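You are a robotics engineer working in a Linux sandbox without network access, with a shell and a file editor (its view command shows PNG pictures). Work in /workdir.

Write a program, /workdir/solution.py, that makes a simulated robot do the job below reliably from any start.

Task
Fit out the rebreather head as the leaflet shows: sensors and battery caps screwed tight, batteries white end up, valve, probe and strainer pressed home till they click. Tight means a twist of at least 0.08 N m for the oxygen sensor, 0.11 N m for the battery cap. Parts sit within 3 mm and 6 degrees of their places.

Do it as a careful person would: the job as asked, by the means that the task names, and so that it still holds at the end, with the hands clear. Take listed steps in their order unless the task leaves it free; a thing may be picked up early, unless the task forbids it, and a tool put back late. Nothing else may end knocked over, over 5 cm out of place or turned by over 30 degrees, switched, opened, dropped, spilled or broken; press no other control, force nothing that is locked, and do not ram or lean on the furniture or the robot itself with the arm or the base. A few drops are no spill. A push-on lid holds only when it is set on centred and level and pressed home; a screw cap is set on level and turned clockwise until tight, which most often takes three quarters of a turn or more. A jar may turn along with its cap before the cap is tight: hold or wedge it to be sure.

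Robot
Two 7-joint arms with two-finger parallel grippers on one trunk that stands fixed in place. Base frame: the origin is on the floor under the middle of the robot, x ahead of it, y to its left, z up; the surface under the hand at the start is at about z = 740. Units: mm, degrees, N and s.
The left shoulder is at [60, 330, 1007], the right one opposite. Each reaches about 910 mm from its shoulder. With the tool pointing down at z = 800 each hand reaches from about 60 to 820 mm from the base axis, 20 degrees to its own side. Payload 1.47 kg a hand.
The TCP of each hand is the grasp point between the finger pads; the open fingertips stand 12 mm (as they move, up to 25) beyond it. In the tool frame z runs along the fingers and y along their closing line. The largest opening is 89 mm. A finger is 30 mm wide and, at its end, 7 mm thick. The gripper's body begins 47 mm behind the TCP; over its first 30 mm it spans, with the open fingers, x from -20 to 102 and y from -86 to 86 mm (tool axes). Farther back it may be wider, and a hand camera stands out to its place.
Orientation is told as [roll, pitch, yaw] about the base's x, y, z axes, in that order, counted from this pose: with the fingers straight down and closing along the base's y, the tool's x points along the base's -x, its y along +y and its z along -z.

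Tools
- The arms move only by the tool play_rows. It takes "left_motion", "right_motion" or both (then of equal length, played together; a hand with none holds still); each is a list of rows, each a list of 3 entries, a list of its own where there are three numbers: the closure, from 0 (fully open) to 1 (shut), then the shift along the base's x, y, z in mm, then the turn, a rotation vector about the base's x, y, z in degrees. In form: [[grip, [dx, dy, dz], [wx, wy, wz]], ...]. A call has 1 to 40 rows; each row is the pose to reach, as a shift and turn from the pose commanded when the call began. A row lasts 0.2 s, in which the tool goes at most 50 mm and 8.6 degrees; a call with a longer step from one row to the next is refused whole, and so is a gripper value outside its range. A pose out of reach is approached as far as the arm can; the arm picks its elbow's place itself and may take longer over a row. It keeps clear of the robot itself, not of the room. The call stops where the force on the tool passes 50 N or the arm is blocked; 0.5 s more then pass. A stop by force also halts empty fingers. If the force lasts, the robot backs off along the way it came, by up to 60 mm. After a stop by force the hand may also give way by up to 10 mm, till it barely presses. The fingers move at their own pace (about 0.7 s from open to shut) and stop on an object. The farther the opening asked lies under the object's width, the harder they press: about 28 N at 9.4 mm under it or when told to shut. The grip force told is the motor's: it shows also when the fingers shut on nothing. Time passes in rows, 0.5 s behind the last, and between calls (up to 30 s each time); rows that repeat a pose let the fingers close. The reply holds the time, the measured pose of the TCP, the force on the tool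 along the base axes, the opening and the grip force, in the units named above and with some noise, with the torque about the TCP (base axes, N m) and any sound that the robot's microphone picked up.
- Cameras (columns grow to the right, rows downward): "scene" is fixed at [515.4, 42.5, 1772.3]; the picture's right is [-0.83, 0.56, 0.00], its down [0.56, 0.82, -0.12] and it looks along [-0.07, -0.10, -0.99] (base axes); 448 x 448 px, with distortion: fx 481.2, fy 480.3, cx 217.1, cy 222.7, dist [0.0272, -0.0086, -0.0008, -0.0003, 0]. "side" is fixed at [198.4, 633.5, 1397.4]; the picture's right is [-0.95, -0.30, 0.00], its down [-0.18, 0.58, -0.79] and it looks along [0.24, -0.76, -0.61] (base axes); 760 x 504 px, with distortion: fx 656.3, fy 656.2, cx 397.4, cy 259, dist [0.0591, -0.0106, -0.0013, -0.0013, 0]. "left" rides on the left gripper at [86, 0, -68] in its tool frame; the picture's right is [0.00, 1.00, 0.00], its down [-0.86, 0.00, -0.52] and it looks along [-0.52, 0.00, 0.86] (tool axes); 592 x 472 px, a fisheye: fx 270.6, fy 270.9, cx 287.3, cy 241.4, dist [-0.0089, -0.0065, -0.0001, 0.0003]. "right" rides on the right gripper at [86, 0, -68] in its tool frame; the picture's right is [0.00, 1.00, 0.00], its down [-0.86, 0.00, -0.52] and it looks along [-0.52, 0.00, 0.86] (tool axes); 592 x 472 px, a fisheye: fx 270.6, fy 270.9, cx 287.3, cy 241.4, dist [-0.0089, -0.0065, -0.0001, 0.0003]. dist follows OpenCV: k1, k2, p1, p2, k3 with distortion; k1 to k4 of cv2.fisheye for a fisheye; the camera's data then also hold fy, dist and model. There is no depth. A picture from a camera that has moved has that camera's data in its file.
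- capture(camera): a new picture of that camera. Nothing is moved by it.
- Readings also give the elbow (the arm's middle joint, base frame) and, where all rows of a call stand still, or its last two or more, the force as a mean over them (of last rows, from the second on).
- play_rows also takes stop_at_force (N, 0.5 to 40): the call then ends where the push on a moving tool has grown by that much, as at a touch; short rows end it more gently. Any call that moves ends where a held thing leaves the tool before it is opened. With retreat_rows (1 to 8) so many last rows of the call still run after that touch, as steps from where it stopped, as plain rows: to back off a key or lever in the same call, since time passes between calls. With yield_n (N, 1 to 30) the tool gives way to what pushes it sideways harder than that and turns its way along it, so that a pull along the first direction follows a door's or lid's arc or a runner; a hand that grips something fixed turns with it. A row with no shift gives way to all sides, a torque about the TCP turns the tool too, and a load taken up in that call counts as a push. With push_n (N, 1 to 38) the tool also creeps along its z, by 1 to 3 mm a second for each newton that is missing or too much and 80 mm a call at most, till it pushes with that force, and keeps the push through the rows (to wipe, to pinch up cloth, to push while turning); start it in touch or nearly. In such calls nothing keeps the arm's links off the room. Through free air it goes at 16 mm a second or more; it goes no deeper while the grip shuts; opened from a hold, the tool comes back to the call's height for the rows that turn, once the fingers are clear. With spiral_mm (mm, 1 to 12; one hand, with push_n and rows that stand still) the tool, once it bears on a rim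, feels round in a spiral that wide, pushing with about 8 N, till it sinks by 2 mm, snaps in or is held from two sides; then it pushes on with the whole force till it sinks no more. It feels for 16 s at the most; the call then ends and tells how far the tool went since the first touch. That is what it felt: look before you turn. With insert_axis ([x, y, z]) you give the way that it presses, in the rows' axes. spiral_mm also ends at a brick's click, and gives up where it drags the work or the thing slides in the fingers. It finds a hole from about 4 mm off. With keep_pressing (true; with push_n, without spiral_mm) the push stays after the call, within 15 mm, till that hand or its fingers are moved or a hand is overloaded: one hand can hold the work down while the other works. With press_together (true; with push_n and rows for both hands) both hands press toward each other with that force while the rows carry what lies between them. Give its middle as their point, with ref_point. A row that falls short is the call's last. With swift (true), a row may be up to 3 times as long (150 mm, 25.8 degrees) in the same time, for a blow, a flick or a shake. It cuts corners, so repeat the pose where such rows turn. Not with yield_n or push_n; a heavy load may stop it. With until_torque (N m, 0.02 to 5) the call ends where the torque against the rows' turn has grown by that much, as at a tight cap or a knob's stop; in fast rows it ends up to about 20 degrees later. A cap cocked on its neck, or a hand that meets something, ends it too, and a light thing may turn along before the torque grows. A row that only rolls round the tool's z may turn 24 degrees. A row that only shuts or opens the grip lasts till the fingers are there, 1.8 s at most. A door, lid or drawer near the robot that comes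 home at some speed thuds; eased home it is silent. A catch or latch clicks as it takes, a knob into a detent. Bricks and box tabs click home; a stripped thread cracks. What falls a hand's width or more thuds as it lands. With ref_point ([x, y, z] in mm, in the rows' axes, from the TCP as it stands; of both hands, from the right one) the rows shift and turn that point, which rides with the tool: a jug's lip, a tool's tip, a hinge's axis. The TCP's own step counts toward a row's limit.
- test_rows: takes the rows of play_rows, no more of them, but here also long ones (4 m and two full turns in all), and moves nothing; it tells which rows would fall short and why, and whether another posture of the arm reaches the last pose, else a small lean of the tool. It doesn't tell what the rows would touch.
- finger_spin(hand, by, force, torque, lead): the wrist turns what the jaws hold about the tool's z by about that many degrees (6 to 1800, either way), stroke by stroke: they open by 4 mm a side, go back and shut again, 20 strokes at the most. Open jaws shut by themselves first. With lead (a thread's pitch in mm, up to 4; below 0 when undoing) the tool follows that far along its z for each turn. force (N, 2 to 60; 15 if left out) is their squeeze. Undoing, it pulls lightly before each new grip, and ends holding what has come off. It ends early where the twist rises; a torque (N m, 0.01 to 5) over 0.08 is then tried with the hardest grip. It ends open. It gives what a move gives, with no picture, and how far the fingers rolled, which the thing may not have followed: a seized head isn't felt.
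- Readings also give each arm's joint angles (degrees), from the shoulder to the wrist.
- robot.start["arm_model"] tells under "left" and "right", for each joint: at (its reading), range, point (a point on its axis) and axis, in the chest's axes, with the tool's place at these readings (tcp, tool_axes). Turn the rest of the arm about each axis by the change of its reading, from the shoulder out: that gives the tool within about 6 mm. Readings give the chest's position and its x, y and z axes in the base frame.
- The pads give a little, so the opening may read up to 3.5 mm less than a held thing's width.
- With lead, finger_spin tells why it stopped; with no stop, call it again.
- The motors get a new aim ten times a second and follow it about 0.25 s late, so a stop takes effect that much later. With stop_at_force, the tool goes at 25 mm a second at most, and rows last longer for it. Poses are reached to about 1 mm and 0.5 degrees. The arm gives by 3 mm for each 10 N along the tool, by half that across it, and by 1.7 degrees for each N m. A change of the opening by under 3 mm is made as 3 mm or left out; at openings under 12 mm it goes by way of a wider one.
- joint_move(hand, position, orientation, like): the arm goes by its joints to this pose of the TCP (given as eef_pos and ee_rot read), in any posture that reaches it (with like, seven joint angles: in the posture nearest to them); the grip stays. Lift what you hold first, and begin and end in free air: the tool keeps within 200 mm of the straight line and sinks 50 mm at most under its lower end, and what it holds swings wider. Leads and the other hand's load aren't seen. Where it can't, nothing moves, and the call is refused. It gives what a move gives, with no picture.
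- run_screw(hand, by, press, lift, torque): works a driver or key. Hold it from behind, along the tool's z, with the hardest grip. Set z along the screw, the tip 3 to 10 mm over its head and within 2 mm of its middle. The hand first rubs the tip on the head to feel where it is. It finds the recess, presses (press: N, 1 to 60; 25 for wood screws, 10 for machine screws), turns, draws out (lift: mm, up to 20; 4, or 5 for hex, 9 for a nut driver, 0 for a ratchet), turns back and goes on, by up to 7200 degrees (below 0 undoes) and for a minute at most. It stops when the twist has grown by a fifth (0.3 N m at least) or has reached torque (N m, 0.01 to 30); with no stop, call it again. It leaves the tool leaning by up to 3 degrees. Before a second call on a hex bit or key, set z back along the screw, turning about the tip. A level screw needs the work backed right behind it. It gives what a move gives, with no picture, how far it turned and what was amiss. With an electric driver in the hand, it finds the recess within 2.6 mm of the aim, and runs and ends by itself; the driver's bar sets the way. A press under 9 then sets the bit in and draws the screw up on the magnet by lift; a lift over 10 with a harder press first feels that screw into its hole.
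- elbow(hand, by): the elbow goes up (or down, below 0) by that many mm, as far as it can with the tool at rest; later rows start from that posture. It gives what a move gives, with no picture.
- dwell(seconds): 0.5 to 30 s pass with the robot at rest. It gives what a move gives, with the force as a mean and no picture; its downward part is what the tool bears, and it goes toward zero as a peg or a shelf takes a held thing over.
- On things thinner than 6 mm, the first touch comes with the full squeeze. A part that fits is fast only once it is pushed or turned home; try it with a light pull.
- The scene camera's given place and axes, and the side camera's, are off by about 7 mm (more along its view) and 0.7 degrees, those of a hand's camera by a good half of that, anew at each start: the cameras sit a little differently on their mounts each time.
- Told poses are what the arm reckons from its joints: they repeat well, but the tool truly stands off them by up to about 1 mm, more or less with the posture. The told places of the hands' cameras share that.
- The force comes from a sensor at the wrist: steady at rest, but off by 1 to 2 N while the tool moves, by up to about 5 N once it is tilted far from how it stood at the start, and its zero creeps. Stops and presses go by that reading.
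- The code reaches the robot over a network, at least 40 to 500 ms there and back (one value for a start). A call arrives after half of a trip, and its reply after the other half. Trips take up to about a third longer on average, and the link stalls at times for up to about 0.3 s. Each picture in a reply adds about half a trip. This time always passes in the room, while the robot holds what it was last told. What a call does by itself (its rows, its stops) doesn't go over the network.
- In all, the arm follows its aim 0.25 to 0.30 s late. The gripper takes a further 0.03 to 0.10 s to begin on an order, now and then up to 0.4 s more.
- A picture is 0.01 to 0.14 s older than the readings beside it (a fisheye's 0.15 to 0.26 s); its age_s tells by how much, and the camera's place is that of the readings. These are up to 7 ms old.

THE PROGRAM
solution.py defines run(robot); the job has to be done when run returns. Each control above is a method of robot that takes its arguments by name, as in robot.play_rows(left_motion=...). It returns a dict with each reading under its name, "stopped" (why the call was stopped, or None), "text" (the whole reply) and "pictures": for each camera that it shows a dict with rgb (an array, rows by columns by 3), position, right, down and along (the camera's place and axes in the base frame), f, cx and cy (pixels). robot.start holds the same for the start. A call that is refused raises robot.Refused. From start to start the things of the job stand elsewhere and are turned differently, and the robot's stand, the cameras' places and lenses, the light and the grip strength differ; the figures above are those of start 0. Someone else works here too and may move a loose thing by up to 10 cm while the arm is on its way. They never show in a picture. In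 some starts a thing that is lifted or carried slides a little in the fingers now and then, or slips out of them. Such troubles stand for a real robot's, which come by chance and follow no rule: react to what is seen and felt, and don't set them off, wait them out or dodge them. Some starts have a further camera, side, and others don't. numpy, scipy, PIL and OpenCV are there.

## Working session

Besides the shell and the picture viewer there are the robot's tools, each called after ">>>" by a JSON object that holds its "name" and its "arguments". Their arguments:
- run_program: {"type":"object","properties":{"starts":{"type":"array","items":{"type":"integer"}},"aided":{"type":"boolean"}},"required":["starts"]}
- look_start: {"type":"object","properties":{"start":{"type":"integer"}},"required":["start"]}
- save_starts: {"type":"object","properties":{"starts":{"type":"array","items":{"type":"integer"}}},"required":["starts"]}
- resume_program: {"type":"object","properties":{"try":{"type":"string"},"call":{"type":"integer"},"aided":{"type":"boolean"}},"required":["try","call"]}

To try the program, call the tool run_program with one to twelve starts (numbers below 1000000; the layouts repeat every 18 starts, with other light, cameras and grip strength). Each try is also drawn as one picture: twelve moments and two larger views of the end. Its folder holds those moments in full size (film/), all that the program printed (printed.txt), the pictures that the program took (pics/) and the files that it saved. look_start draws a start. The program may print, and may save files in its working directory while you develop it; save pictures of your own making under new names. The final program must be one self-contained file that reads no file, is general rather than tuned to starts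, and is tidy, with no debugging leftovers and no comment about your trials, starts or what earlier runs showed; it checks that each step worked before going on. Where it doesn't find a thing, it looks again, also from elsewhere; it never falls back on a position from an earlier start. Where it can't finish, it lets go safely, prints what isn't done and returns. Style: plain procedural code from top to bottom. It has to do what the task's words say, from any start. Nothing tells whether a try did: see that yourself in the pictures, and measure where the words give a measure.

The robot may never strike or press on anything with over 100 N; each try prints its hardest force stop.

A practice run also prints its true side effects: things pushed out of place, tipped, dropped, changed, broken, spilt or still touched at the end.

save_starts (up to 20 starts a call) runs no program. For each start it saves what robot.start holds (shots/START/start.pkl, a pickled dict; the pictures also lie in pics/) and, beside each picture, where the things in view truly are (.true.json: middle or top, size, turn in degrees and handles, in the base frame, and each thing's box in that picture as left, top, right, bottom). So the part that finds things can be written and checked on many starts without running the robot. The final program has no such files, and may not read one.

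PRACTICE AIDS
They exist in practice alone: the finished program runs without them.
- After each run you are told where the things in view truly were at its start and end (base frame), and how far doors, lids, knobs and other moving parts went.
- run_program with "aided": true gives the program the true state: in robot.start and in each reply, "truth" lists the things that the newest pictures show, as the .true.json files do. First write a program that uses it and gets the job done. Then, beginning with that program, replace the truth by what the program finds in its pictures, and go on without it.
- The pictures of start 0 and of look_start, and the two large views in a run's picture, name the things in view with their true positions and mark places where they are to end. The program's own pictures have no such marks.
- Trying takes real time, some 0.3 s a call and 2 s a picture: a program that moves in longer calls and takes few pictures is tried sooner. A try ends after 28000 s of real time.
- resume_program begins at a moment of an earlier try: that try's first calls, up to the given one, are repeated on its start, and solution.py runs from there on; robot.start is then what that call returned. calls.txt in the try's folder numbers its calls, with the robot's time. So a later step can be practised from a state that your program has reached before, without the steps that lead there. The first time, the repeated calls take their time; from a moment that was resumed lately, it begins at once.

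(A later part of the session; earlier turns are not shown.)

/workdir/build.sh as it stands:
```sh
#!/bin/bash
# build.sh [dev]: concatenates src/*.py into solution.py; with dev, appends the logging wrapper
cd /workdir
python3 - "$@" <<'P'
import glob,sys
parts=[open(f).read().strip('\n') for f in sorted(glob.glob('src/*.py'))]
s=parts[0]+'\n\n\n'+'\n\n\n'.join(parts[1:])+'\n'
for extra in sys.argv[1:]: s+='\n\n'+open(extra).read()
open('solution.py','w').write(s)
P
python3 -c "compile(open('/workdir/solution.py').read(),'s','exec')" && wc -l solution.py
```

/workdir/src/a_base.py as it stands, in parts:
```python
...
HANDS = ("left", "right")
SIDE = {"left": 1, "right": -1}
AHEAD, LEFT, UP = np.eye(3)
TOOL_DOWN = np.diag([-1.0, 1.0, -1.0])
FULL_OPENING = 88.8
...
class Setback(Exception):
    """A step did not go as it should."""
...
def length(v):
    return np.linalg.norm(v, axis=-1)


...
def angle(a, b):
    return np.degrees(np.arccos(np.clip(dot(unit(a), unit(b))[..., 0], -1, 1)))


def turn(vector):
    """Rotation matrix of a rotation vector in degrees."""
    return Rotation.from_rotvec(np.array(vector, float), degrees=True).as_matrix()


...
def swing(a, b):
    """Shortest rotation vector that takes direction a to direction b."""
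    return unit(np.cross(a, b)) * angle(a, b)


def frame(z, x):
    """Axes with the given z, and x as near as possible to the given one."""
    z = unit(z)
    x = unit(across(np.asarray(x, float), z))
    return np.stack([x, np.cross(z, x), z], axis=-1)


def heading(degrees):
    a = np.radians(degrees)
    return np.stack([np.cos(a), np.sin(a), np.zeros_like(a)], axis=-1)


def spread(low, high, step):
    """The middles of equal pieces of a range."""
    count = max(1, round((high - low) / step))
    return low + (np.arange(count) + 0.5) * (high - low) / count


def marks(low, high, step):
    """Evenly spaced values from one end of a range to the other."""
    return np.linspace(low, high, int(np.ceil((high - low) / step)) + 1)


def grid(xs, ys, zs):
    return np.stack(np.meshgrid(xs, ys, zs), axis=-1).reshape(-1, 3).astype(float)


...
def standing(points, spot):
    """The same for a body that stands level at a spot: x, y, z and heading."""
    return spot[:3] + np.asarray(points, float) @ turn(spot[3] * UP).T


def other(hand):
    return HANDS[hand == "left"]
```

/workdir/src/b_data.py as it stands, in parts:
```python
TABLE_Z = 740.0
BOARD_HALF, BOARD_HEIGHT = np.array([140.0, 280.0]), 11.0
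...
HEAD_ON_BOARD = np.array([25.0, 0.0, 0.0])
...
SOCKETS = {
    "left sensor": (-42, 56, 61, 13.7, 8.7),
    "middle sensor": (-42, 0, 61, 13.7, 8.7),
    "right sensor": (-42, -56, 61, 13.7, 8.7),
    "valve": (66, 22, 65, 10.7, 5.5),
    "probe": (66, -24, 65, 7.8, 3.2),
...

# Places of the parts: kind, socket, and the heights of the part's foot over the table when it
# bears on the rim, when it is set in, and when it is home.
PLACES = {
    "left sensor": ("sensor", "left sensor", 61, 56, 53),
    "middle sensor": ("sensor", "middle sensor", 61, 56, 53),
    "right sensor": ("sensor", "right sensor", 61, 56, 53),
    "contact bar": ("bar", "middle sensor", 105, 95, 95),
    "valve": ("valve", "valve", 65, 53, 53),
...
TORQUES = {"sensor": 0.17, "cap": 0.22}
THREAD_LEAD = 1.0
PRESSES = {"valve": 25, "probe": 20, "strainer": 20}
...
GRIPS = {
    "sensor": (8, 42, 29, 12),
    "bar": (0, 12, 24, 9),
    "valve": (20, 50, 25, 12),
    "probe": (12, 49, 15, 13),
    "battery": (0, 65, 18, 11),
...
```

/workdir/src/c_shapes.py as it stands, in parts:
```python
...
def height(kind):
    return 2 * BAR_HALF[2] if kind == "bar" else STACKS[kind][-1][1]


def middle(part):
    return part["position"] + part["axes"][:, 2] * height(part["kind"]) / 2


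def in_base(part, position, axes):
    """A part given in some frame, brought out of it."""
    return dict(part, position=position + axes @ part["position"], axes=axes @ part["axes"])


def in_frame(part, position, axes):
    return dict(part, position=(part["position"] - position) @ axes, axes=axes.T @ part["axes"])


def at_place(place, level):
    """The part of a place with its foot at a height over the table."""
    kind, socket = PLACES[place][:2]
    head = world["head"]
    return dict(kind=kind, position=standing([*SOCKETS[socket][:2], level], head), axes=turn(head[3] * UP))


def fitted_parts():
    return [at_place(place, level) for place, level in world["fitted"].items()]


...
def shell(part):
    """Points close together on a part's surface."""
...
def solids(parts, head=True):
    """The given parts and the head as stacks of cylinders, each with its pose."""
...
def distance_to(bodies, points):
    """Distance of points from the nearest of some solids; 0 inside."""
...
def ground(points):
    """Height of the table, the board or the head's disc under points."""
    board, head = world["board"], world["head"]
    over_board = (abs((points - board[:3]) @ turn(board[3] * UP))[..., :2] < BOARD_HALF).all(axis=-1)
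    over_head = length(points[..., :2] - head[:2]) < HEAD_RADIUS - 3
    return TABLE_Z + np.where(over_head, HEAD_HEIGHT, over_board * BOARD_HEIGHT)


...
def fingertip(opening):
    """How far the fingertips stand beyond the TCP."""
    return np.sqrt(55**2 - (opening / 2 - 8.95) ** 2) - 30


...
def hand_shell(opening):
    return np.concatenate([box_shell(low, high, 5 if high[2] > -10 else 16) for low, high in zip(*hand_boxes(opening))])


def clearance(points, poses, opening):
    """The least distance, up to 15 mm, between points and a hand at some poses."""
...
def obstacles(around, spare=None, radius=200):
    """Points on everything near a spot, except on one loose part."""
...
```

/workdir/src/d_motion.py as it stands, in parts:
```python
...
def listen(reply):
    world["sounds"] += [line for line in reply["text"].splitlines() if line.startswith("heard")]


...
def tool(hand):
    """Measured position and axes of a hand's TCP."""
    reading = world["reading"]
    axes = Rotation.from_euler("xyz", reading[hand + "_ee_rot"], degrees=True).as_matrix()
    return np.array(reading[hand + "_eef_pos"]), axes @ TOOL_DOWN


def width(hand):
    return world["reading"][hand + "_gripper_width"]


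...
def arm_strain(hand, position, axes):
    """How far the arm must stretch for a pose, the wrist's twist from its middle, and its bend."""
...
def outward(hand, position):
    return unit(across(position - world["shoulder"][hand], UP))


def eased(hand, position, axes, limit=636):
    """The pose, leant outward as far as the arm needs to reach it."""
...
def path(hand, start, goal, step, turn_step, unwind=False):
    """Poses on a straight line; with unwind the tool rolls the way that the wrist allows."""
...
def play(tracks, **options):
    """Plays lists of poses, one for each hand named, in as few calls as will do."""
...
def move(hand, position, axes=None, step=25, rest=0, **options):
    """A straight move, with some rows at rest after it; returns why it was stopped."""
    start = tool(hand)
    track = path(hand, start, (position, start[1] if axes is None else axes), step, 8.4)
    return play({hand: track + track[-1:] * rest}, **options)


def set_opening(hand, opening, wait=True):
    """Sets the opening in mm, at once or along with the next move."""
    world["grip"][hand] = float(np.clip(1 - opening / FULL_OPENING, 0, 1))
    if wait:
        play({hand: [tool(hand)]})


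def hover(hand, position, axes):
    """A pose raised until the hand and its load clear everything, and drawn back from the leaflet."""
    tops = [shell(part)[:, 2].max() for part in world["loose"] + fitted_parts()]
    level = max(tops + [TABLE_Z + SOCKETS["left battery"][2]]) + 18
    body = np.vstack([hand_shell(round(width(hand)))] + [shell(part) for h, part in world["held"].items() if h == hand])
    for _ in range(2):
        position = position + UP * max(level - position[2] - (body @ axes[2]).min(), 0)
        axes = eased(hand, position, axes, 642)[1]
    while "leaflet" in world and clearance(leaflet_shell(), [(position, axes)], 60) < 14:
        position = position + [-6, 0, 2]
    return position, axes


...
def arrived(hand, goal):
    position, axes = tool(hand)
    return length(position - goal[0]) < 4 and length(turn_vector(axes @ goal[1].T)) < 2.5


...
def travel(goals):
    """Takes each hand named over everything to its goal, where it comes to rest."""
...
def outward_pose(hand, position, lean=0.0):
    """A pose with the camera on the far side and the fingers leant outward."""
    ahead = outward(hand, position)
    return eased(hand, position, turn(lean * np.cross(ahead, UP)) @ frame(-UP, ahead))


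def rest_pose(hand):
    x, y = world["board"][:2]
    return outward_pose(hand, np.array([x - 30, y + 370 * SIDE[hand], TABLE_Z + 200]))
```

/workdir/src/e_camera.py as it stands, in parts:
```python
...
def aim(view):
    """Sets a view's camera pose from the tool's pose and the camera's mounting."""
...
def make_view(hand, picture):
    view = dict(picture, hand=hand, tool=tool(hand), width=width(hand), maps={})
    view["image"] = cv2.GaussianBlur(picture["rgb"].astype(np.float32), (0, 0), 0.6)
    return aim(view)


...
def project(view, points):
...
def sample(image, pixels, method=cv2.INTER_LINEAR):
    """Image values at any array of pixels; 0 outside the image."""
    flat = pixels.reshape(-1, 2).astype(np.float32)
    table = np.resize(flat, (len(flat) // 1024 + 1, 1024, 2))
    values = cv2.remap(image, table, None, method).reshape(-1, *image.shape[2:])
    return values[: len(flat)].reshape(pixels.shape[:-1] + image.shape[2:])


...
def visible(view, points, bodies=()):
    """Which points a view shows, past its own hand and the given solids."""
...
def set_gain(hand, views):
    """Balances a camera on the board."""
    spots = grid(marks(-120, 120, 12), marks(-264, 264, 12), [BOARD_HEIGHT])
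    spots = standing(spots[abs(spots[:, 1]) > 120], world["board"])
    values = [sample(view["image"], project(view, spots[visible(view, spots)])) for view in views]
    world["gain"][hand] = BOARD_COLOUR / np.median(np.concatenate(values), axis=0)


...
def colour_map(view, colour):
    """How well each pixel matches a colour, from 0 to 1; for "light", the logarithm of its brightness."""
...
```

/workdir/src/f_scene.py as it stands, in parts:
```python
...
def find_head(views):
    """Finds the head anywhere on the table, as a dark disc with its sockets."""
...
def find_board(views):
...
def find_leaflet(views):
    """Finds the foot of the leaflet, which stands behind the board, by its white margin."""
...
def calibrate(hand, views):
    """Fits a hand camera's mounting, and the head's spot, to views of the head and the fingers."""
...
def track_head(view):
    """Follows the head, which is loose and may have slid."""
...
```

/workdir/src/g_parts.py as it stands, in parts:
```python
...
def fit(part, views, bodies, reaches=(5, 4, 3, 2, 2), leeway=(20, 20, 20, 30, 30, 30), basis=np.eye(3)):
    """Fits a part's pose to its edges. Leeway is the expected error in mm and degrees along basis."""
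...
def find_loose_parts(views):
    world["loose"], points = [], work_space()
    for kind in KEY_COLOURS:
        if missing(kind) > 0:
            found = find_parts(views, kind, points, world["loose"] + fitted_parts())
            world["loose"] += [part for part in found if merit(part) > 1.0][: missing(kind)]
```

```bash
cd /workdir && cat > src/h_plan.py <<'EOF'
# Choosing holds and poses. A hold is a part's pose in the tool frame, with its width and a cost.


def axial_hold(kind, pitch, level, over, cost):
    """The part lies between the pads, its top pitched from the palm toward the camera.

    The point of its axis that is at a level over its foot lies so far behind the fingertips.
    """
    axes, span = turn(-pitch * LEFT) @ TOOL_DOWN, GRIPS[kind][2]
    position = (fingertip(span) - over) * UP - level * axes[:, 2]
    return dict(kind=kind, position=position, axes=axes, width=span, cost=cost)


def top_holds(kind, pitches=(0, 10, -10, 20, -20, 30, -30)):
    _, top, _, depth = GRIPS[kind]
    holds = [axial_hold(kind, pitch, top - depth, 0, abs(pitch) / 10) for pitch in pitches]
    if kind == "bar":
        holds = [dict(hold, axes=hold["axes"] @ turn(spin * UP)) for hold in holds for spin in (90, -90)]
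    return holds


def side_holds(kind, levels, pitches):
    holds, deepest = [], min(GRIPS[kind][2] / 2 - 2.5, 10)
    for (i, level), pitch, over in itertools.product(enumerate(levels), pitches, marks(0, deepest, 2.5)):
        bite = over + 10 * abs(np.cos(np.radians(pitch)))
        if bite > 4:
            cost = 0.5 * i + abs(abs(pitch) - 90) / 40 + max(7 - bite, 0) / 2 + (deepest - over) / 20
            holds += [axial_hold(kind, sign * pitch, level, over, cost + 0.3 * (sign > 0)) for sign in (-1, 1)]
    return holds


def carrying_holds(kind):
    """Any hold that will do to take a part to another spot, also the one from end to end."""
    holds = top_holds(kind)
    if kind != "bar":
        holds += side_holds(kind, [np.mean(GRIPS[kind][:2])], (50, 60, 70, 80, 90))
    for sign, over in itertools.product((-1, 1), (3, 5, 7)) if kind != "bar" and height(kind) < 70 else ():
        position = (fingertip(height(kind)) - over) * UP - sign * height(kind) / 2 * LEFT
        holds.append(dict(kind=kind, position=position, axes=frame(sign * LEFT, -UP), width=height(kind), cost=4 - over / 5))
    return holds


def tool_pose(part, hold, spin=0.0):
    """Where the tool is when it has a part in a hold, for one or many spins about the part's axis."""
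    axes = part["axes"] if part["kind"] == "bar" else frame(part["axes"][:, 2], UP + 0.001 * AHEAD)
    axes = axes @ turn(np.multiply.outer(spin, UP)) @ hold["axes"].T
    return part["position"] - axes @ hold["position"], axes


def backed_off(pose, distance):
    return pose[0] - distance * pose[1][..., 2], pose[1]


def taking_poses(given, taken):
    """The poses, in the giver's tool frame, from which the other hand can take a part over."""
    giver, opening = hand_shell(given["width"]), taken["width"] + TAKING_GAP
    base = dict(given, kind="bar", axes=frame(given["axes"][:, 2], LEFT))
    poses = [tool_pose(base, taken, spin) for spin in (0, 180)]
    return [pose for pose in poses if clearance(giver, [pose, backed_off(pose, 25)], opening) > 1.8]


def giving_holds(kind, taken):
    """The side holds that leave room for the other hand at the part's top."""
    levels = GRIPS[kind][1] - GRIPS[kind][3] - np.array([18, 21, 24])
    return [hold for hold in side_holds(kind, levels, (80, 90, 100, 112, 125, 140)) if taking_poses(hold, taken)]


def arm_cost(hand, positions, axes):
    """How awkward poses are for an arm; inf where it can't reach them."""
    stretch, twist, bend = arm_strain(hand, positions, axes)
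    lean = angle(axes[..., 2], -UP)
    cost = np.maximum(stretch - 615, 0) / 12 + np.maximum(240 - stretch, 0) / 20 + np.maximum(abs(twist) - 110, 0) / 30
    cost = cost + abs(twist) / 400 + (lean / 30) ** 2 + np.maximum(45 - bend, 0) / 10
    for failed_hand, position, failed_axes in world["failed"]:
        same = (length(positions - position) < 25) & (length(axes - failed_axes).max(axis=-1) < 0.35)
        cost = cost + 3 * same * (failed_hand == hand)
    return np.where((stretch > 649) | (abs(twist) > 165) | (bend < 25) | (lean > 65), np.inf, cost)


def cheapest(hand, part, holds, points, gaps, rise=None):
    """The cheapest way to have a part in one of some holds, with room for the hand among points.

    The hand comes along its own axis or, with a rise, from so much higher. Returns the cost, the
    hold, the tool's pose and the gap by which the fingers are open.
    """
    best = (np.inf, None, None, None)
    if not holds:
        return best
    spins = np.zeros(1) if part["kind"] == "bar" else np.arange(0, 360, 10)
    positions, axes = (np.concatenate(column) for column in zip(*[tool_pose(part, hold, spins) for hold in holds]))
    holds = [hold for hold in holds for _ in spins]
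    starts = positions + rise * UP if rise else backed_off((positions, axes), APPROACH)[0]
    costs = np.maximum(arm_cost(hand, positions, axes), arm_cost(hand, starts, axes)) + [hold["cost"] for hold in holds]
    tips = np.array([[(x, y * (h["width"] / 2 + 10), fingertip(h["width"])) for x in (-15, 15) for y in (-1, 1)] for h in holds])
    tips = positions[:, None] + tips @ np.swapaxes(axes, 1, 2)
    costs[(tips[..., 2] - ground(tips)).min(axis=1) < 1] = np.inf
    for i in np.argsort(costs)[:400]:
        if costs[i] >= best[0]:
            break
        poses = [(positions[i] + share * (starts[i] - positions[i]), axes[i]) for share in (0, 0.4, 0.8)]
        for gap in gaps:
            room = clearance(points, poses, holds[i]["width"] + gap)
            cost = costs[i] + max(4.5 - room, 0) * 1.5 + (gaps[0] - gap) / 4
            if room > 1.5 and cost < best[0]:
                best = (cost, holds[i], poses[0], gap)
            if room > 4.5:
                break
    return best


def best_grasp(hand, part, holds):
    return cheapest(hand, part, holds, obstacles(middle(part), part), (16, 12, 8))


def best_placing(hand, place, hold):
    rim, seat = PLACES[place][2:4]
    part = at_place(place, seat + 4)
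    return cheapest(hand, part, [hold], obstacles(middle(part)), (RELEASE_GAP,), rim - seat + 4)


def plan(place):
    """The cheapest way to bring a part to a place: cost, part, first hand, its holds, and the hold handed over to."""
    kind, options = PLACES[place][0], []
    parts = [part for part in world["loose"] if part["kind"] == kind]
    for hand in HANDS:
        holds = [dict(hold, cost=best_placing(hand, place, hold)[0]) for hold in top_holds(kind)]
        holds = sorted([hold for hold in holds if hold["cost"] < np.inf], key=lambda hold: hold["cost"])
        options += [(best_grasp(hand, part, holds)[0], part, hand, holds, None) for part in parts]
        for taken in holds[:1] if kind != "bar" else ():
            given, giver = giving_holds(kind, taken), other(hand)
            options += [(best_grasp(giver, part, given)[0] + taken["cost"] + 3, part, giver, given, taken) for part in parts]
    return min(options, key=lambda option: option[0], default=(np.inf,))


def meeting(giver, taken):
    """Poses of the giver and the taker in which they lean toward each other over the board."""
    given, options = world["held"][giver], []
    top = given["position"] + given["axes"][:, 2] * height(given["kind"])
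    for position, axes in taking_poses(given, taken):
        pair = frame(UP + axes[:, 2], UP - axes[:, 2])
        for y, yaw, lean in itertools.product(marks(-180, 180, 45), (-30, -15, 0, 15, 30), (-15, 0, 15)):
            first = turn(yaw * UP) @ turn(lean * AHEAD) @ frame(-UP, -SIDE[giver] * LEFT) @ pair.T
            origin = standing([-30, y, flight_level() + 55 - TABLE_Z], world["board"]) - first @ top
            poses = (origin, first), (origin + first @ position, first @ axes)
            cost = arm_cost(giver, *poses[0]) + arm_cost(other(giver), *poses[1]) + abs(yaw) / 60
            options.append((cost + 0.5 * (abs(y) < 130), poses))
    cost, poses = min(options, key=lambda option: option[0], default=(np.inf, None))
    if cost == np.inf:
        raise Setback("the hands cannot meet")
    return poses


def parking(hand):
    """A pose in which a hand sets its load down on a free spot of the board."""
    hold = world["held"][hand]
    kind, by_top = hold["kind"], hold["axes"][2, 2] < -0.8
    spots = standing(grid(marks(-110, 50, 20), marks(-250, 250, 20), [BOARD_HEIGHT]), world["board"])
    things = obstacles(world["board"][:3], radius=400)
    things = things[things[:, 2] > TABLE_Z + BOARD_HEIGHT + 2][::5, :2]
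    room = np.array([length(things - spot[:2]).min() for spot in spots])
    costs = np.maximum(60 - room, 0) / 5 + length((spots - world["shoulder"][hand] * [1, 0.3, 0])[:, :2]) / 150
    options = []
    for i in np.argsort(costs)[:10]:
        points = obstacles(spots[i])
        for degrees in (0,) if by_top else (0, 45, -45, 90, -90, 180):
            axes = turn(world["head"][3] * UP) if by_top else frame(heading(degrees), UP)
            part = dict(kind=kind, position=spots[i] - axes[:, 2] * height(kind) / 2, axes=axes)
            part["position"][2] += spots[i, 2] + 1 - shell(part)[:, 2].min()
            if distance_to(solids([part], head=False), points[points[:, 2] > spots[i, 2] + 2]).min() > 4:
                cost, _, pose, _ = cheapest(hand, part, [dict(hold, cost=0)], points, (RELEASE_GAP,), 30)
                options.append((cost + costs[i] + abs(degrees) / 180, pose))
    cost, pose = min(options, key=lambda option: option[0], default=(np.inf, None))
    return pose if cost < np.inf else None
EOF
cat > src/i_looking.py <<'EOF'
# Looking about


def eye_pose(hand, eye):
    """A pose in which a hand's camera looks down from a point."""
    axes = outward_pose(hand, eye - 100 * UP, lean=25)[1]
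    return eased(hand, eye - axes @ world["mount"][hand][0], axes)


def look_from(eyes):
    """Views from pairs of points, the first for the left hand and the second for the right."""
    views = []
    for pair in eyes:
        travel({hand: eye_pose(hand, eye) for hand, eye in zip(HANDS, pair)})
        views += [look(hand) for hand in HANDS]
    return views


def about_head(spots, level):
    return [[world["head"][:3] + [x, y * SIDE[hand], level] for hand in HANDS] for x, y in spots]


def locate_head():
    """Finds the head from above the middle of the table, and if need be from farther out."""
    views = []
    for x, y in ((570, 185), (640, 150), (500, 300)):
        views += look_from([[np.array([x, y * SIDE[hand], 1080.0]) for hand in HANDS]])
        if find_head(views[-2:]):
            return views
    raise Setback("the head is not to be seen")


def calibrate_hand(hand):
    """Looks at the head from four sides and fits the camera's mounting."""
    make_way(hand)
    set_opening(hand, 50, wait=False)
    centre, views = world["head"][:3] + 180 * UP, []
    for twist in np.array([-135, -45, 45, 135]):
        travel({hand: eased(hand, centre, turn(twist * UP) @ frame(-UP, outward(hand, centre)))})
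        views.append(look(hand))
    if calibrate(hand, views) < 0.4:
        raise Setback(f"the {hand} camera could not be calibrated on the head")
    set_opening(hand, FULL_OPENING, wait=False)
    return views


def get_bearings():
    """Finds the head, calibrates both cameras, and finds the board, the leaflet and the parts."""
    views = locate_head()
    world["board"] = world["head"] - np.append(HEAD_ON_BOARD, 0)
    for hand in HANDS:
        views += calibrate_hand(hand)
    travel({HANDS[-1]: rest_pose(HANDS[-1])})
    views = [aim(view) for view in views] + look_from(about_head(SURVEY, 320))
    for _ in range(2):
        for hand in HANDS:
            set_gain(hand, [view for view in views if view["hand"] == hand])
        for view in views:
            view["maps"].clear()
        find_board(views[-6:])
    find_leaflet(views[-6:])
    find_loose_parts(views)


def survey(place):
    """Looks the table over anew: where the head is, whether a place is filled, and where the parts lie."""
    for hand in HANDS:
        set_opening(hand, FULL_OPENING, wait=False)
        travel({hand: rest_pose(hand)})
    views = look_from(about_head(SURVEY, 320))
    world["fitted"].pop(place, None)
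    try:
        track_head(views[0])
    except Setback:
        locate_head()
        track_head(look(HANDS[0]))
        views = look_from(about_head(SURVEY, 320))
    for level in PLACES[place][3:]:
        if seen_in_place(place, level, views[:4]):
            world["fitted"][place] = level
    find_loose_parts(views)
    if place not in world["fitted"] and not any(part["kind"] == PLACES[place][0] for part in world["loose"]):
        find_loose_parts(views + look_from(about_head(SECOND_SURVEY, 260)))


def seen_in_place(place, level, views):
    """Whether views show a part upright in its place."""
    part = at_place(place, level)
    others = [at_place(*item) for item in world["fitted"].items() if item[0] != place]
    seen = fit(part, views, solids(others), (3, 2, 2), (2, 2, 2, 3, 3, 3))
    return seen["edges"] > 0.5 and length(middle(seen) - middle(part)) < 2.5


def open_end_down(cap, views):
    """The cap with its foot at the end whose middle looks darker than its rim."""
    axes, darkness = cap["axes"], []
    spokes = heading(spread(0, 360, 20)) @ axes.T
    for sign in (-1, 1):
        centre, values = middle(cap) + sign * axes[:, 2] * height("cap") / 2, []
        for view in views:
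            if angle(view["eye"] - centre, sign * axes[:, 2]) < 70 and visible(view, centre[None])[0]:
                rim, bore = (sample(colour_map(view, "light"), project(view, centre + r * spokes)) for r in (14.4, 6))
                values.append(np.median(rim) - np.median(bore))
        darkness.append(np.mean(values) if values else 0.12)
    if darkness[0] >= darkness[1]:
        return cap
    return dict(cap, position=cap["position"] + axes[:, 2] * height("cap"), axes=axes * [1, -1, -1])


def inspect(hand, part, pose):
    """Looks at a part from close by and corrects its pose and those of its neighbours."""
    stance = backed_off(pose, APPROACH)
    twist = arm_strain(hand, *pose)[1]
    lying_cap = part["kind"] == "cap" and part["axes"][2, 2] < 0.7
    views = []
    for roll in (180, 90, 0) if lying_cap else (90, 0):
        axes = turn(np.sign(twist) * roll * UP) @ stance[1]
        travel({hand: hover(hand, stance[0], axes) if roll else stance})
        views.append(look(hand))
    for near in sorted(world["loose"], key=lambda p: length(middle(p) - middle(part))):
        if length(middle(near) - middle(part)) < 90:
            seen = fit(near, views, solids([p for p in world["loose"] if p is not near] + fitted_parts()), (7, 5, 3, 2, 2))
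            if seen["edges"] > 0.5 and seen["colour"] > 0.45:
                near.update(seen)
            elif near is part:
                raise Setback(f"the {part['kind']} is not where it was")
    if lying_cap:
        part.update(open_end_down(part, views))


def measure_hold(hand, views):
    """Fits the held part to views; it keeps close to what the grasp gave unless it has slid."""
    position, axes = tool(hand)
    part = in_base(world["held"][hand], position, axes)
    seen = fit(part, views, (), (12, 8, 5, 3, 2, 2), (8, 0.5, 8, 1, 15, 1), axes)
    slid = length(seen["position"] - part["position"]) > 2.5 or angle(seen["axes"][:, 2], part["axes"][:, 2]) > 3
    steady = fit(part, views, (), (3, 2, 2), (0.5, 0.3, 0.3, 0.5, 0.5, 0.5), axes)
    if len(views) == 1 and not (slid and seen["edges"] > steady["edges"] + 0.05):
        seen = steady
    if seen["edges"] < 0.35:
        raise Setback(f"the {part['kind']} is not seen in the {hand} hand")
    world["held"][hand] = in_frame(seen, position, axes)
EOF
cat > src/j_tasks.py <<'EOF'
# The job


def make_way(hand):
    """Takes the other hand out of this one's way."""
    if not arrived(other(hand), rest_pose(other(hand))):
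        travel({other(hand): rest_pose(other(hand))})


def close_on(hand, hold, pose):
    """Feels its way to a pose and shuts the fingers on a part."""
    start = tool(hand)
    stopped = move(hand, *pose, step=5, rest=1, stop_at_force=5)
    if not (stopped and length(tool(hand)[0] - pose[0]) > 2.5):
        opening = width(hand)
        set_opening(hand, 0)
        if -5 < width(hand) - hold["width"] < 2.5:
            world["held"][hand] = in_frame(in_base(hold, *pose), *tool(hand))
            world["held"][hand]["position"][1] = hold["position"][1]
            return
        set_opening(hand, opening)
    world["failed"].append((hand, *pose))
    move(hand, *start)
    raise Setback(f"the {hand} hand missed the {hold['kind']}")


def release(hand, gap=RELEASE_GAP):
    set_opening(hand, world["held"].pop(hand)["width"] + gap)


def pick(hand, part, holds):
    make_way(hand)
    _, hold, pose, gap = best_grasp(hand, part, holds)
    set_opening(hand, hold["width"] + gap, wait=False)
    for _ in range(2):
        inspect(hand, part, pose)
        planned = pose
        _, hold, pose, gap = best_grasp(hand, part, holds)
        if hold is None:
            raise Setback(f"there is no room to take the {part['kind']}")
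        if angle(pose[1][:, 0], planned[1][:, 0]) < 60 or part["kind"] == "cap":
            break
    set_opening(hand, hold["width"] + gap, wait=False)
    travel({hand: backed_off(pose, APPROACH)})
    close_on(hand, hold, pose)
    world["loose"] = [p for p in world["loose"] if p is not part]
    move(hand, tool(hand)[0] + 25 * UP, step=12)


def hand_over(giver, taken):
    """Passes a part from a side hold to the other hand, which takes it by the top."""
    taker = other(giver)
    giving, taking = meeting(giver, taken)
    set_opening(taker, taken["width"] + TAKING_GAP, wait=False)
    travel({giver: giving})
    travel({taker: backed_off(taking, APPROACH + 15)})
    measure_hold(giver, [look(hand) for hand in HANDS])
    poses = [(tool(giver)[0] + tool(giver)[1] @ p, tool(giver)[1] @ r) for p, r in taking_poses(world["held"][giver], taken)]
    if not poses or min(angle(pose[1][:, 0], taking[1][:, 0]) for pose in poses) > 30:
        raise Setback(f"the {taken['kind']} lies badly in the {giver} hand")
    taking = min(poses, key=lambda pose: angle(pose[1][:, 0], taking[1][:, 0]))
    move(taker, *backed_off(taking, 30))
    close_on(taker, taken, taking)
    release(giver, TAKING_GAP)
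    move(giver, *backed_off(tool(giver), 60), rest=3)
    measure_hold(taker, [look(hand) for hand in HANDS])
    return taker


def put_down(hand):
    """Sets a held part down on a free spot."""
    make_way(hand)
    pose = parking(hand)
    if pose is None:
        raise Setback("there is no free spot")
    travel({hand: (pose[0] + 25 * UP, pose[1])})
    move(hand, pose[0] - 8 * UP, step=4, stop_at_force=3)
    release(hand)
    move(hand, *backed_off(tool(hand), APPROACH))


def rearrange(kind):
    """Takes a part that cannot be had as it lies, or else its neighbour, to a free spot."""
    wanted = [part for part in world["loose"] if part["kind"] == kind]
    if not wanted:
        raise Setback(f"no {kind} is to be seen")
    for part in sorted(world["loose"], key=lambda p: min(length(middle(p) - middle(w)) for w in wanted))[: len(wanted) + 2]:
        holds = carrying_holds(part["kind"])
        cost, hand = min((best_grasp(hand, part, holds)[0], hand) for hand in HANDS)
        if cost < np.inf:
            pick(hand, part, holds)
            return put_down(hand)
    raise Setback(f"the {kind} is out of reach")


def fetch(place):
    """Brings a part for a place into a hand that can set it in; returns that hand."""
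    cost, *way = plan(place)
    if cost == np.inf:
        rearrange(PLACES[place][0])
        survey(place)
        cost, *way = plan(place)
    if cost == np.inf:
        raise Setback(f"no {PLACES[place][0]} can be taken yet")
    part, hand, holds, taken = way
    pick(hand, part, holds)
    return hand_over(hand, taken) if taken else hand


def foot_level(hand):
    return in_base(world["held"][hand], *tool(hand))["position"][2] - world["head"][2]


def pose_over(hand, place, level):
    """The pose nearest to the present one that has the held part upright over its place."""
    hold, target, axes = world["held"][hand], at_place(place, level), tool(hand)[1]
    if hold["kind"] == "bar":
        return tool_pose(target, hold)
    axes = turn(swing(axes @ hold["axes"][:, 2], UP)) @ axes
    return target["position"] - axes @ hold["position"], axes


def line_up(hand, place):
    """Looks at the head and at the held part, and brings the part just over its socket."""
    for level in (PLACES[place][2] + 12, PLACES[place][2] + 4):
        view = look(hand)
        track_head(view)
        measure_hold(hand, [view])
        move(hand, *pose_over(hand, place, level), step=12, rest=3)


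def set_in(hand, place):
    """Lowers the held part into its socket, and feels for the hole if it lands on the rim."""
    kind, _, rim, seat, _ = PLACES[place]
    make_way(hand)
    cost, _, pose, _ = best_placing(hand, place, dict(world["held"][hand], cost=0))
    if cost == np.inf:
        raise Setback(f"the {kind} cannot be set in as it is held")
    travel({hand: hover(hand, pose[0] + (rim - seat + 25) * UP, pose[1])})
    inside = rim - min(0.5 * (rim - seat), 5)
    for attempt in range(4):
        line_up(hand, place)
        move(hand, *pose_over(hand, place, seat - 6), step=3, stop_at_force=4)
        if foot_level(hand) > inside and attempt > 0:
            play({hand: [tool(hand)] * 2}, push_n=8, spiral_mm=4, insert_axis=[0, 0, -1])
        if seat + 4 < foot_level(hand) < inside:
            move(hand, *pose_over(hand, place, seat - 6), step=3, stop_at_force=4 + 3 * attempt)
        if seat - 4 < foot_level(hand) < min(inside, seat + (12 if kind in PRESSES else 4)):
            world["fitted"][place] = seat
            return
        move(hand, tool(hand)[0] + (rim + 18 - foot_level(hand)) * UP, step=12, rest=3)
    raise Setback(f"the {kind} did not go into its socket")


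def let_go(hand):
    release(hand)
    move(hand, tool(hand)[0] + 30 * UP, step=15, rest=3)


def upright_holds(kind):
    """Holds along a part's axis; one that leans a little reaches farther."""
    return [dict(hold, cost=10 * hold["cost"]) for hold in top_holds(kind, (0, 1, -1, 2, -2))]


def screw_tight(hand, place):
    """Takes a part that is set in along its axis and turns it until it is tight."""
    kind, home = PLACES[place][0], PLACES[place][4]
    part = at_place(place, world["fitted"][place])
    options = {h: cheapest(h, part, upright_holds(kind), obstacles(middle(part)), (12,), 10) for h in HANDS}
    hand = min(HANDS, key=lambda h: options[h][0] - 2 * (h == hand))
    cost, hold, pose, gap = options[hand]
    if cost == np.inf:
        raise Setback(f"no hand reaches the {kind} from above")
    make_way(hand)
    set_opening(hand, hold["width"] + gap, wait=False)
    travel({hand: eased(hand, *backed_off(pose, 30), limit=648)})
    track_head(look(hand))
    position = pose[0] + at_place(place, world["fitted"][place])["position"] - part["position"]
    if move(hand, position, pose[1], step=5, rest=1, stop_at_force=5):
        move(hand, tool(hand)[0] + 30 * UP)
        raise Setback(f"the {kind} is not where it was set in")
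    for _ in range(4):
        reply = send("finger_spin", hand=hand, by=1800, torque=TORQUES[kind], lead=THREAD_LEAD)
        if reply["stopped"]:
            break
    set_opening(hand, hold["width"] + gap, wait=False)
    move(hand, *eased(hand, *backed_off(tool(hand), 30), limit=648), step=15, rest=3)
    if "torque asked for" not in (reply["stopped"] or ""):
        raise Setback(f"the {kind} did not come tight")
    world["fitted"][place] = home
    return hand


def clicked():
    send("dwell", seconds=0.5)
    return any("snap" in sound or "click" in sound for sound in world["sounds"])


def press_home(hand, place):
    """Presses a part that is set in with the tips of the shut fingers until it clicks."""
    kind = PLACES[place][0]
    part = at_place(place, PLACES[place][4])
    pushers = [axial_hold(kind, pitch, height(kind), 0, abs(pitch) / 5) for pitch in (0, 5, -5, 10, -10)]
    pushers = [dict(p, width=0, position=p["position"] + (fingertip(0) - fingertip(p["width"]) + 8) * UP) for p in pushers]
    options = {h: cheapest(h, part, pushers, obstacles(middle(part)), (0,), 15) for h in HANDS}
    hand = min(HANDS, key=lambda h: options[h][0] - 2 * (h == hand))
    cost, _, pose, _ = options[hand]
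    if cost == np.inf:
        raise Setback(f"no hand reaches the {kind} from above")
    make_way(hand)
    travel({hand: (pose[0] + 15 * UP, pose[1])})
    track_head(look(hand))
    set_opening(hand, 0)
    position = pose[0] + at_place(place, PLACES[place][4])["position"] - part["position"]
    move(hand, position + 8 * UP, pose[1])
    for force in (24, 36):
        move(hand, position - 22 * UP, step=2, stop_at_force=force)
        move(hand, position + 8 * UP)
        if clicked():
            break
    set_opening(hand, 50, wait=False)
    move(hand, position + 20 * UP, rest=3)
    if not clicked():
        raise Setback(f"the {kind} did not click")
    return hand


def fill(place, hand):
    """Sets a part into its place unless it is there, makes it fast, and sees that it is right."""
    kind = PLACES[place][0]
    if place not in world["fitted"]:
        hand = fetch(place)
        world["sounds"].clear()
        set_in(hand, place)
        if kind in PRESSES:
            play({hand: [tool(hand)] * 12}, push_n=PRESSES[kind], yield_n=2, insert_axis=[0, 0, -1])
        let_go(hand)
    if kind in TORQUES:
        hand = screw_tight(hand, place)
    if kind in PRESSES and not clicked():
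        hand = press_home(hand, place)
    view = look(hand)
    track_head(view)
    if not seen_in_place(place, PLACES[place][4], [view]):
        raise Setback(f"the {kind} is not seen in its place")


def free_hands():
    for hand in list(world["held"]):
        put_down(hand)


def persist(place):
    """Fills a place, with a fresh look at the table after each setback; returns whether it is done."""
    for attempt in range(ATTEMPTS):
        try:
            if attempt:
                free_hands()
                survey(place)
            fill(place, None)
            return True
        except Setback as setback:
            print(f"{place}: {setback}")
    return False


def begin(robot):
    start = robot.start
    world.update(robot=robot, reading=start, sounds=[], loose=[], failed=[], fitted={}, held={})
    world.update(grip={}, shoulder={}, mount={}, calibration={}, gain={})
    for hand in HANDS:
        picture, (position, axes) = start["pictures"][hand], tool(hand)
        camera = np.column_stack([picture[name] for name in ("right", "down", "along")])
        world["mount"][hand] = (picture["position"] - position) @ axes, axes.T @ camera
        world["shoulder"][hand] = np.add(start["chest position"], start["arm_model"][hand]["point"][0])
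        world["calibration"][hand], world["grip"][hand] = np.zeros(6), 0.0


def run(robot):
    begin(robot)
    to_do = list(PLACES)
    try:
        get_bearings()
        while to_do and persist(to_do[0]):
            to_do.pop(0)
        free_hands()
        for hand in HANDS:
            travel({hand: rest_pose(hand)})
    except Setback as setback:
        print(setback)
    print("Not done: " + ", ".join(to_do) if to_do else "The head is fitted out.")
EOF
python3 - <<'EOF'
import re
p='/workdir/src/b_data.py'; s=open(p).read()
s=re.sub(r'STEPS = \[.*?\n\]\n','',s,flags=re.S)
s=s.replace('# Places of the parts: kind, socket, and the heights of the part\'s foot over the table when it\n# bears on the rim, when it is set in, and when it is home.','# Places of the parts in the leaflet\'s order: kind, socket, and the heights of the part\'s foot over\n# the table when it bears on the rim, when it is set in, and when it is home.')
s+='''
APPROACH, TAKING_GAP, RELEASE_GAP = 45, 16, 7
ATTEMPTS = 6

# Where the cameras look from, ahead of the head and to either side of it.
SURVEY = [(-90, 130), (60, 170), (-20, 340)]
SECOND_SURVEY = [(-170, 130), (-150, 300), (90, 330), (20, 120)]
'''
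open(p,'w').write(s)
p='/workdir/src/d_motion.py'; s=open(p).read()
s=s.replace('''def hover(hand, position, axes):
    """A pose raised until the hand and its load clear everything, and drawn back from the leaflet."""
    tops = [shell(part)[:, 2].max() for part in world["loose"] + fitted_parts()]
    level = max(tops + [TABLE_Z + SOCKETS["left battery"][2]]) + 18
''','''def flight_level():
    tops = [middle(part)[2] + height(part["kind"]) / 2 for part in world["loose"] + fitted_parts()]
    return max(tops + [TABLE_Z + SOCKETS["left battery"][2]]) + 18


def hover(hand, position, axes):
    """A pose raised until the hand and its load clear everything, and drawn back from the leaflet."""
    level = flight_level()
''')
s=s.replace('''    x, y = world["board"][:2]
    return outward_pose(hand, np.array([x - 30, y + 370 * SIDE[hand], TABLE_Z + 200]))''','''    return outward_pose(hand, world["shoulder"][hand] + [330, 110 * SIDE[hand], -10])''')
open(p,'w').write(s)
EOF
cat > devwrap.py <<'EOF'
# ---- development wrapper ----
import os, pickle, time, traceback
np.set_printoptions(suppress=True, precision=1, linewidth=200)
_LOG = open("log.txt", "w"); _VIEWS = []; _STACK = []
_START = int(os.path.basename(os.getcwd()).split("start")[-1]) if "start" in os.path.basename(os.getcwd()) else -1
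_NAMES={'oxygen sensor':'sensor','battery':'battery','battery cap':'cap','centre tube':'tube','solenoid valve':'valve','temperature probe':'probe','strainer cap':'strainer','water trap sleeve':'sleeve','sensor contact bar':'bar','rebreather head':'head'}
_TRUTH = [[]]
def log(*a): print("%6.1f" % world["reading"]["time"], " " * len(_STACK), *a, file=_LOG, flush=True)
def _things(T): return (T["things"] if isinstance(T, dict) else T) or []
def _err(part):
    c = middle(part); ts = [t for t in _TRUTH[0] if _NAMES.get(t["name"]) == part["kind"]]
    if not ts: return "-"
    t = min(ts, key=lambda t: length(c - t["centre"]))
    return "err %s tilt %.1f/%s" % (c - t["centre"], angle(part["axes"][:, 2], UP), t["tilt"])
def _desc(p): return "%s c%s a%s e%.2f c%.2f %s" % (p["kind"], middle(p), np.round(p["axes"][:, 2], 2).tolist(), p.get("edges", -1), p.get("colour", -1), _err(p))
def _hold(h): return "hold p%s pitch %.1f roll %.1f e%.2f" % (h["position"], np.degrees(np.arctan2(h["axes"][0, 2], -h["axes"][2, 2])), np.degrees(np.arcsin(h["axes"][1, 2])), h.get("edges", -1))
_send = send
def send(control, **k):
    r = _send(control, **k)
    hands = [h for h in HANDS if h + "_motion" in k or k.get("hand") == h]
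    opts = {a: b for a, b in k.items() if not a.endswith("motion") and a not in ("hand", "insert_axis")}
    extra = [l[:110] for l in r["text"].split("\n") if l and not l.startswith(("stopped", "left_", "right_", "time", "chest", "left joints", "right joints", "truth"))]
    for h in hands:
        log(".", control[:6], h[0], len(k.get(h + "_motion", [])), opts or "", r[h + "_eef_pos"], r[h + "_ee_rot"], "F", r[h + "_contact_force"], "w", r[h + "_gripper_width"],
            ("J", [round(j) for j in r[h + "_joint angles"]], np.round(arm_strain(h, *tool(h)))) if k.get("swift") or control != "play_rows" else "",
            ("foot %.1f" % foot_level(h)) if h in world["held"] and not k.get("swift") else "", (r["stopped"] or "")[:90], extra or "")
    return r
def look(hand):
    reply = world["robot"].capture(camera=hand); listen(reply)
    view = make_view(hand, reply["pictures"][hand])
    if reply.get("truth"): _TRUTH[0] = _things(reply["truth"])
    keep = {k: v for k, v in view.items() if k not in ("image", "maps", "rgb")}
    keep.update(png=cv2.imencode(".png", view["rgb"])[1], truth=_TRUTH[0], stack=list(_STACK), time=world["reading"]["time"], tools={h: tool(h) for h in HANDS}, widths={h: width(h) for h in HANDS},
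        world=pickle.loads(pickle.dumps({k: v for k, v in world.items() if k not in ("robot", "reading")})))
    _VIEWS.append(keep); log("look", hand[0], "#%d" % (len(_VIEWS) - 1))
    with open("views.pkl", "ab") as f: pickle.dump(keep, f)
    return view
def _wrap(name, after=None, quiet=False):
    f = globals()[name]
    def g(*a, **k):
        if not quiet: log(">", name, [x for x in a if isinstance(x, str)])
        _STACK.append(name); t = time.process_time()
        try: r = f(*a, **k)
        except Setback as e:
            _STACK.pop(); log("!", name, e); raise
        _STACK.pop()
        if after: log("<", name, "cpu %.1f" % (time.process_time() - t), after(r, *a))
        return r
    globals()[name] = g
def _head():
    t = [t for t in _TRUTH[0] if t["name"] == "rebreather head"]
    return "head %s true %s" % (world["head"], (t[0]["centre"], t[0]["yaw"]) if t else "")
for _n in ("get_bearings", "survey", "pick", "hand_over", "put_down", "rearrange", "set_in", "screw_tight", "press_home", "fill", "reset_posture", "close_on"): _wrap(_n)
_wrap("find_head", lambda r, *a: (r, _head()), True)
_wrap("calibrate", lambda r, h, v: (round(r, 2), np.round(world["calibration"][h], 2).tolist(), _head()), True)
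_wrap("find_board", lambda r, *a: world["board"], True)
_wrap("find_leaflet", lambda r, *a: world["leaflet"], True)
_wrap("find_loose_parts", lambda r, *a: "".join("\n            " + _desc(p) for p in world["loose"]), True)
_wrap("fit_head", lambda r, *a: (round(r, 2), _head()), True)
_wrap("inspect", lambda r, h, p, pose: _desc(p), True)
_wrap("measure_hold", lambda r, h, v: (_hold(world["held"][h]), _err(in_base(world["held"][h], *tool(h)))), True)
_wrap("plan", lambda r, *a: (round(r[0], 1), (r[2], middle(r[1]), r[4] and _hold(r[4])) if len(r) > 1 else ""), True)
_wrap("seen_in_place", lambda r, *a: (a[0], r), True)
_close = close_on
def close_on(hand, hold, pose):
    log("grasp", _hold(hold), "lean %.0f" % angle(pose[1][:, 2], -UP)); return _close(hand, hold, pose)
_run = run
def run(robot):
    if robot.start.get("truth"): _TRUTH[0] = _things(robot.start["truth"])
    try: (globals().get("dev_run") or _run)(robot)
    except Exception:
        traceback.print_exc(file=_LOG); _LOG.flush(); print(traceback.format_exc()[-400:])
    log("END", world["fitted"])
EOF
cat > dev_survey.py <<'EOF'
def dev_run(robot):
    begin(robot); get_bearings()
    look_from(about_head(SECOND_SURVEY, 260))
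    for place in PLACES:
        plan(place)
EOF
./build.sh devwrap.py dev_survey.py
```

```text
1812 solution.py
```

>>> {"name": "run_program", "arguments": {"starts": [0,5], "aided": true}}

```text
start 0: the program ran to its end; ended at 0 s after 0 calls; force stops 0; side effects: none; picture: runs/008_start0/film.png
truly, at the start (base frame, mm): sensor contact bar middle [490.0, 165.0, 769.0], turned -90.0 degrees; battery middle [468.0, -179.0, 783.0], turned 85.0 degrees; battery middle [368.0, -49.0, 783.0], turned 29.0 degrees; centre tube middle [539.0, 209.0, 791.0], turned -173.0 degrees; water trap sleeve middle [562.0, 106.0, 769.0], turned 156.0 degrees; oxygen sensor middle [412.0, -73.0, 766.0], turned 74.0 degrees; oxygen sensor middle [630.0, 127.0, 766.0], turned 125.0 degrees; oxygen sensor middle [374.0, 206.0, 765.0], turned 92.0 degrees; battery cap middle [543.0, -176.0, 765.0], turned -81.0 degrees; battery cap middle [383.0, -145.0, 765.0], turned -54.0 degrees; solenoid valve middle [519.0, -232.0, 764.0], turned -31.0 degrees; temperature probe middle [556.0, -224.0, 759.0], turned -19.0 degrees; strainer cap middle [615.0, -298.0, 759.0], turned 79.0 degrees; rebreather head middle [530.0, -30.0, 797.0], turned -90.0 degrees; rebreather job board middle [505.0, -30.0, 754.0], turned -90.0 degrees; rebreather head leaflet middle [776.0, -103.0, 873.0], turned -87.0 degrees
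truly, at the end (base frame, mm): sensor contact bar middle [490.0, 165.0, 769.0], turned -90.0 degrees; battery middle [468.0, -179.0, 783.0], turned 85.0 degrees; battery middle [368.0, -49.0, 783.0], turned 29.0 degrees; centre tube middle [539.0, 209.0, 791.0], turned -173.0 degrees; water trap sleeve middle [562.0, 106.0, 769.0], turned 156.0 degrees; oxygen sensor middle [412.0, -73.0, 766.0], turned 74.0 degrees; oxygen sensor middle [630.0, 127.0, 766.0], turned 125.0 degrees; oxygen sensor middle [374.0, 206.0, 765.0], turned 92.0 degrees; battery cap middle [543.0, -176.0, 765.0], turned -81.0 degrees; battery cap middle [383.0, -145.0, 765.0], turned -54.0 degrees; solenoid valve middle [519.0, -232.0, 764.0], turned -31.0 degrees; temperature probe middle [556.0, -224.0, 759.0], turned -19.0 degrees; strainer cap middle [615.0, -298.0, 759.0], turned 79.0 degrees; rebreather head middle [530.0, -30.0, 797.0], turned -90.0 degrees; rebreather job board middle [505.0, -30.0, 754.0], turned -90.0 degrees; rebreather head leaflet middle [776.0, -103.0, 873.0], turned -87.0 degrees
^^
  File "solution.py", line 643, in travel
    play({hand: route(hand, goal) for hand, goal in goals.items()}, swift=True)
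                ~~~~~^^^^^^^^^^^^
  File "solution.py", line 616, in route
    corners += [over] * 2 * (length(over[0] - goal[0]) > 3) + [goal] * 4
               ~~~~~~~~~~~^~~~~~~~~~~~~~~~~~~~~~~~~~~~~~~~~
TypeError: can't multiply sequence by non-int of type 'numpy.bool'

start 5: the program ran to its end; ended at 0 s after 0 calls; force stops 0; side effects: none; picture: runs/008_start5/film.png
truly, at the start (base frame, mm): sensor contact bar middle [590.0, 115.0, 769.0], turned -90.0 degrees; battery middle [479.0, -109.0, 783.0], turned 142.0 degrees; battery middle [431.0, -201.0, 749.0], turned 87.0 degrees; centre tube middle [675.0, 160.0, 791.0], turned 90.0 degrees; water trap sleeve middle [701.0, 62.0, 769.0], turned 136.0 degrees; oxygen sensor middle [891.0, 175.0, 755.0], turned 178.0 degrees; oxygen sensor middle [475.0, 115.0, 766.0], turned 0.0 degrees; oxygen sensor middle [506.0, -60.0, 766.0], turned 169.0 degrees; battery cap middle [497.0, -1.0, 765.0], turned -96.0 degrees; battery cap middle [656.0, -204.0, 765.0], turned -86.0 degrees; solenoid valve middle [598.0, -232.0, 764.0], turned 81.0 degrees; temperature probe middle [717.0, -258.0, 758.0], turned -45.0 degrees; strainer cap middle [750.0, -363.0, 754.0], turned -127.0 degrees; rebreather head middle [630.0, -80.0, 797.0], turned -90.0 degrees; rebreather job board middle [605.0, -80.0, 754.0], turned -90.0 degrees
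truly, at the end (base frame, mm): sensor contact bar middle [590.0, 115.0, 769.0], turned -90.0 degrees; battery middle [479.0, -109.0, 783.0], turned 142.0 degrees; battery middle [431.0, -201.0, 749.0], turned 87.0 degrees; centre tube middle [675.0, 160.0, 791.0], turned 90.0 degrees; water trap sleeve middle [701.0, 62.0, 769.0], turned 136.0 degrees; oxygen sensor middle [891.0, 175.0, 755.0], turned 178.0 degrees; oxygen sensor middle [475.0, 115.0, 766.0], turned 0.0 degrees; oxygen sensor middle [506.0, -60.0, 766.0], turned 169.0 degrees; battery cap middle [497.0, -1.0, 765.0], turned -96.0 degrees; battery cap middle [656.0, -204.0, 765.0], turned -86.0 degrees; solenoid valve middle [598.0, -232.0, 764.0], turned 81.0 degrees; temperature probe middle [717.0, -258.0, 758.0], turned -45.0 degrees; strainer cap middle [750.0, -363.0, 754.0], turned -127.0 degrees; rebreather head middle [630.0, -80.0, 797.0], turned -90.0 degrees; rebreather job board middle [605.0, -80.0, 754.0], turned -90.0 degrees
^^
  File "solution.py", line 643, in travel
    play({hand: route(hand, goal) for hand, goal in goals.items()}, swift=True)
                ~~~~~^^^^^^^^^^^^
  File "solution.py", line 616, in route
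    corners += [over] * 2 * (length(over[0] - goal[0]) > 3) + [goal] * 4
               ~~~~~~~~~~~^~~~~~~~~~~~~~~~~~~~~~~~~~~~~~~~~
TypeError: can't multiply sequence by non-int of type 'numpy.bool'
```

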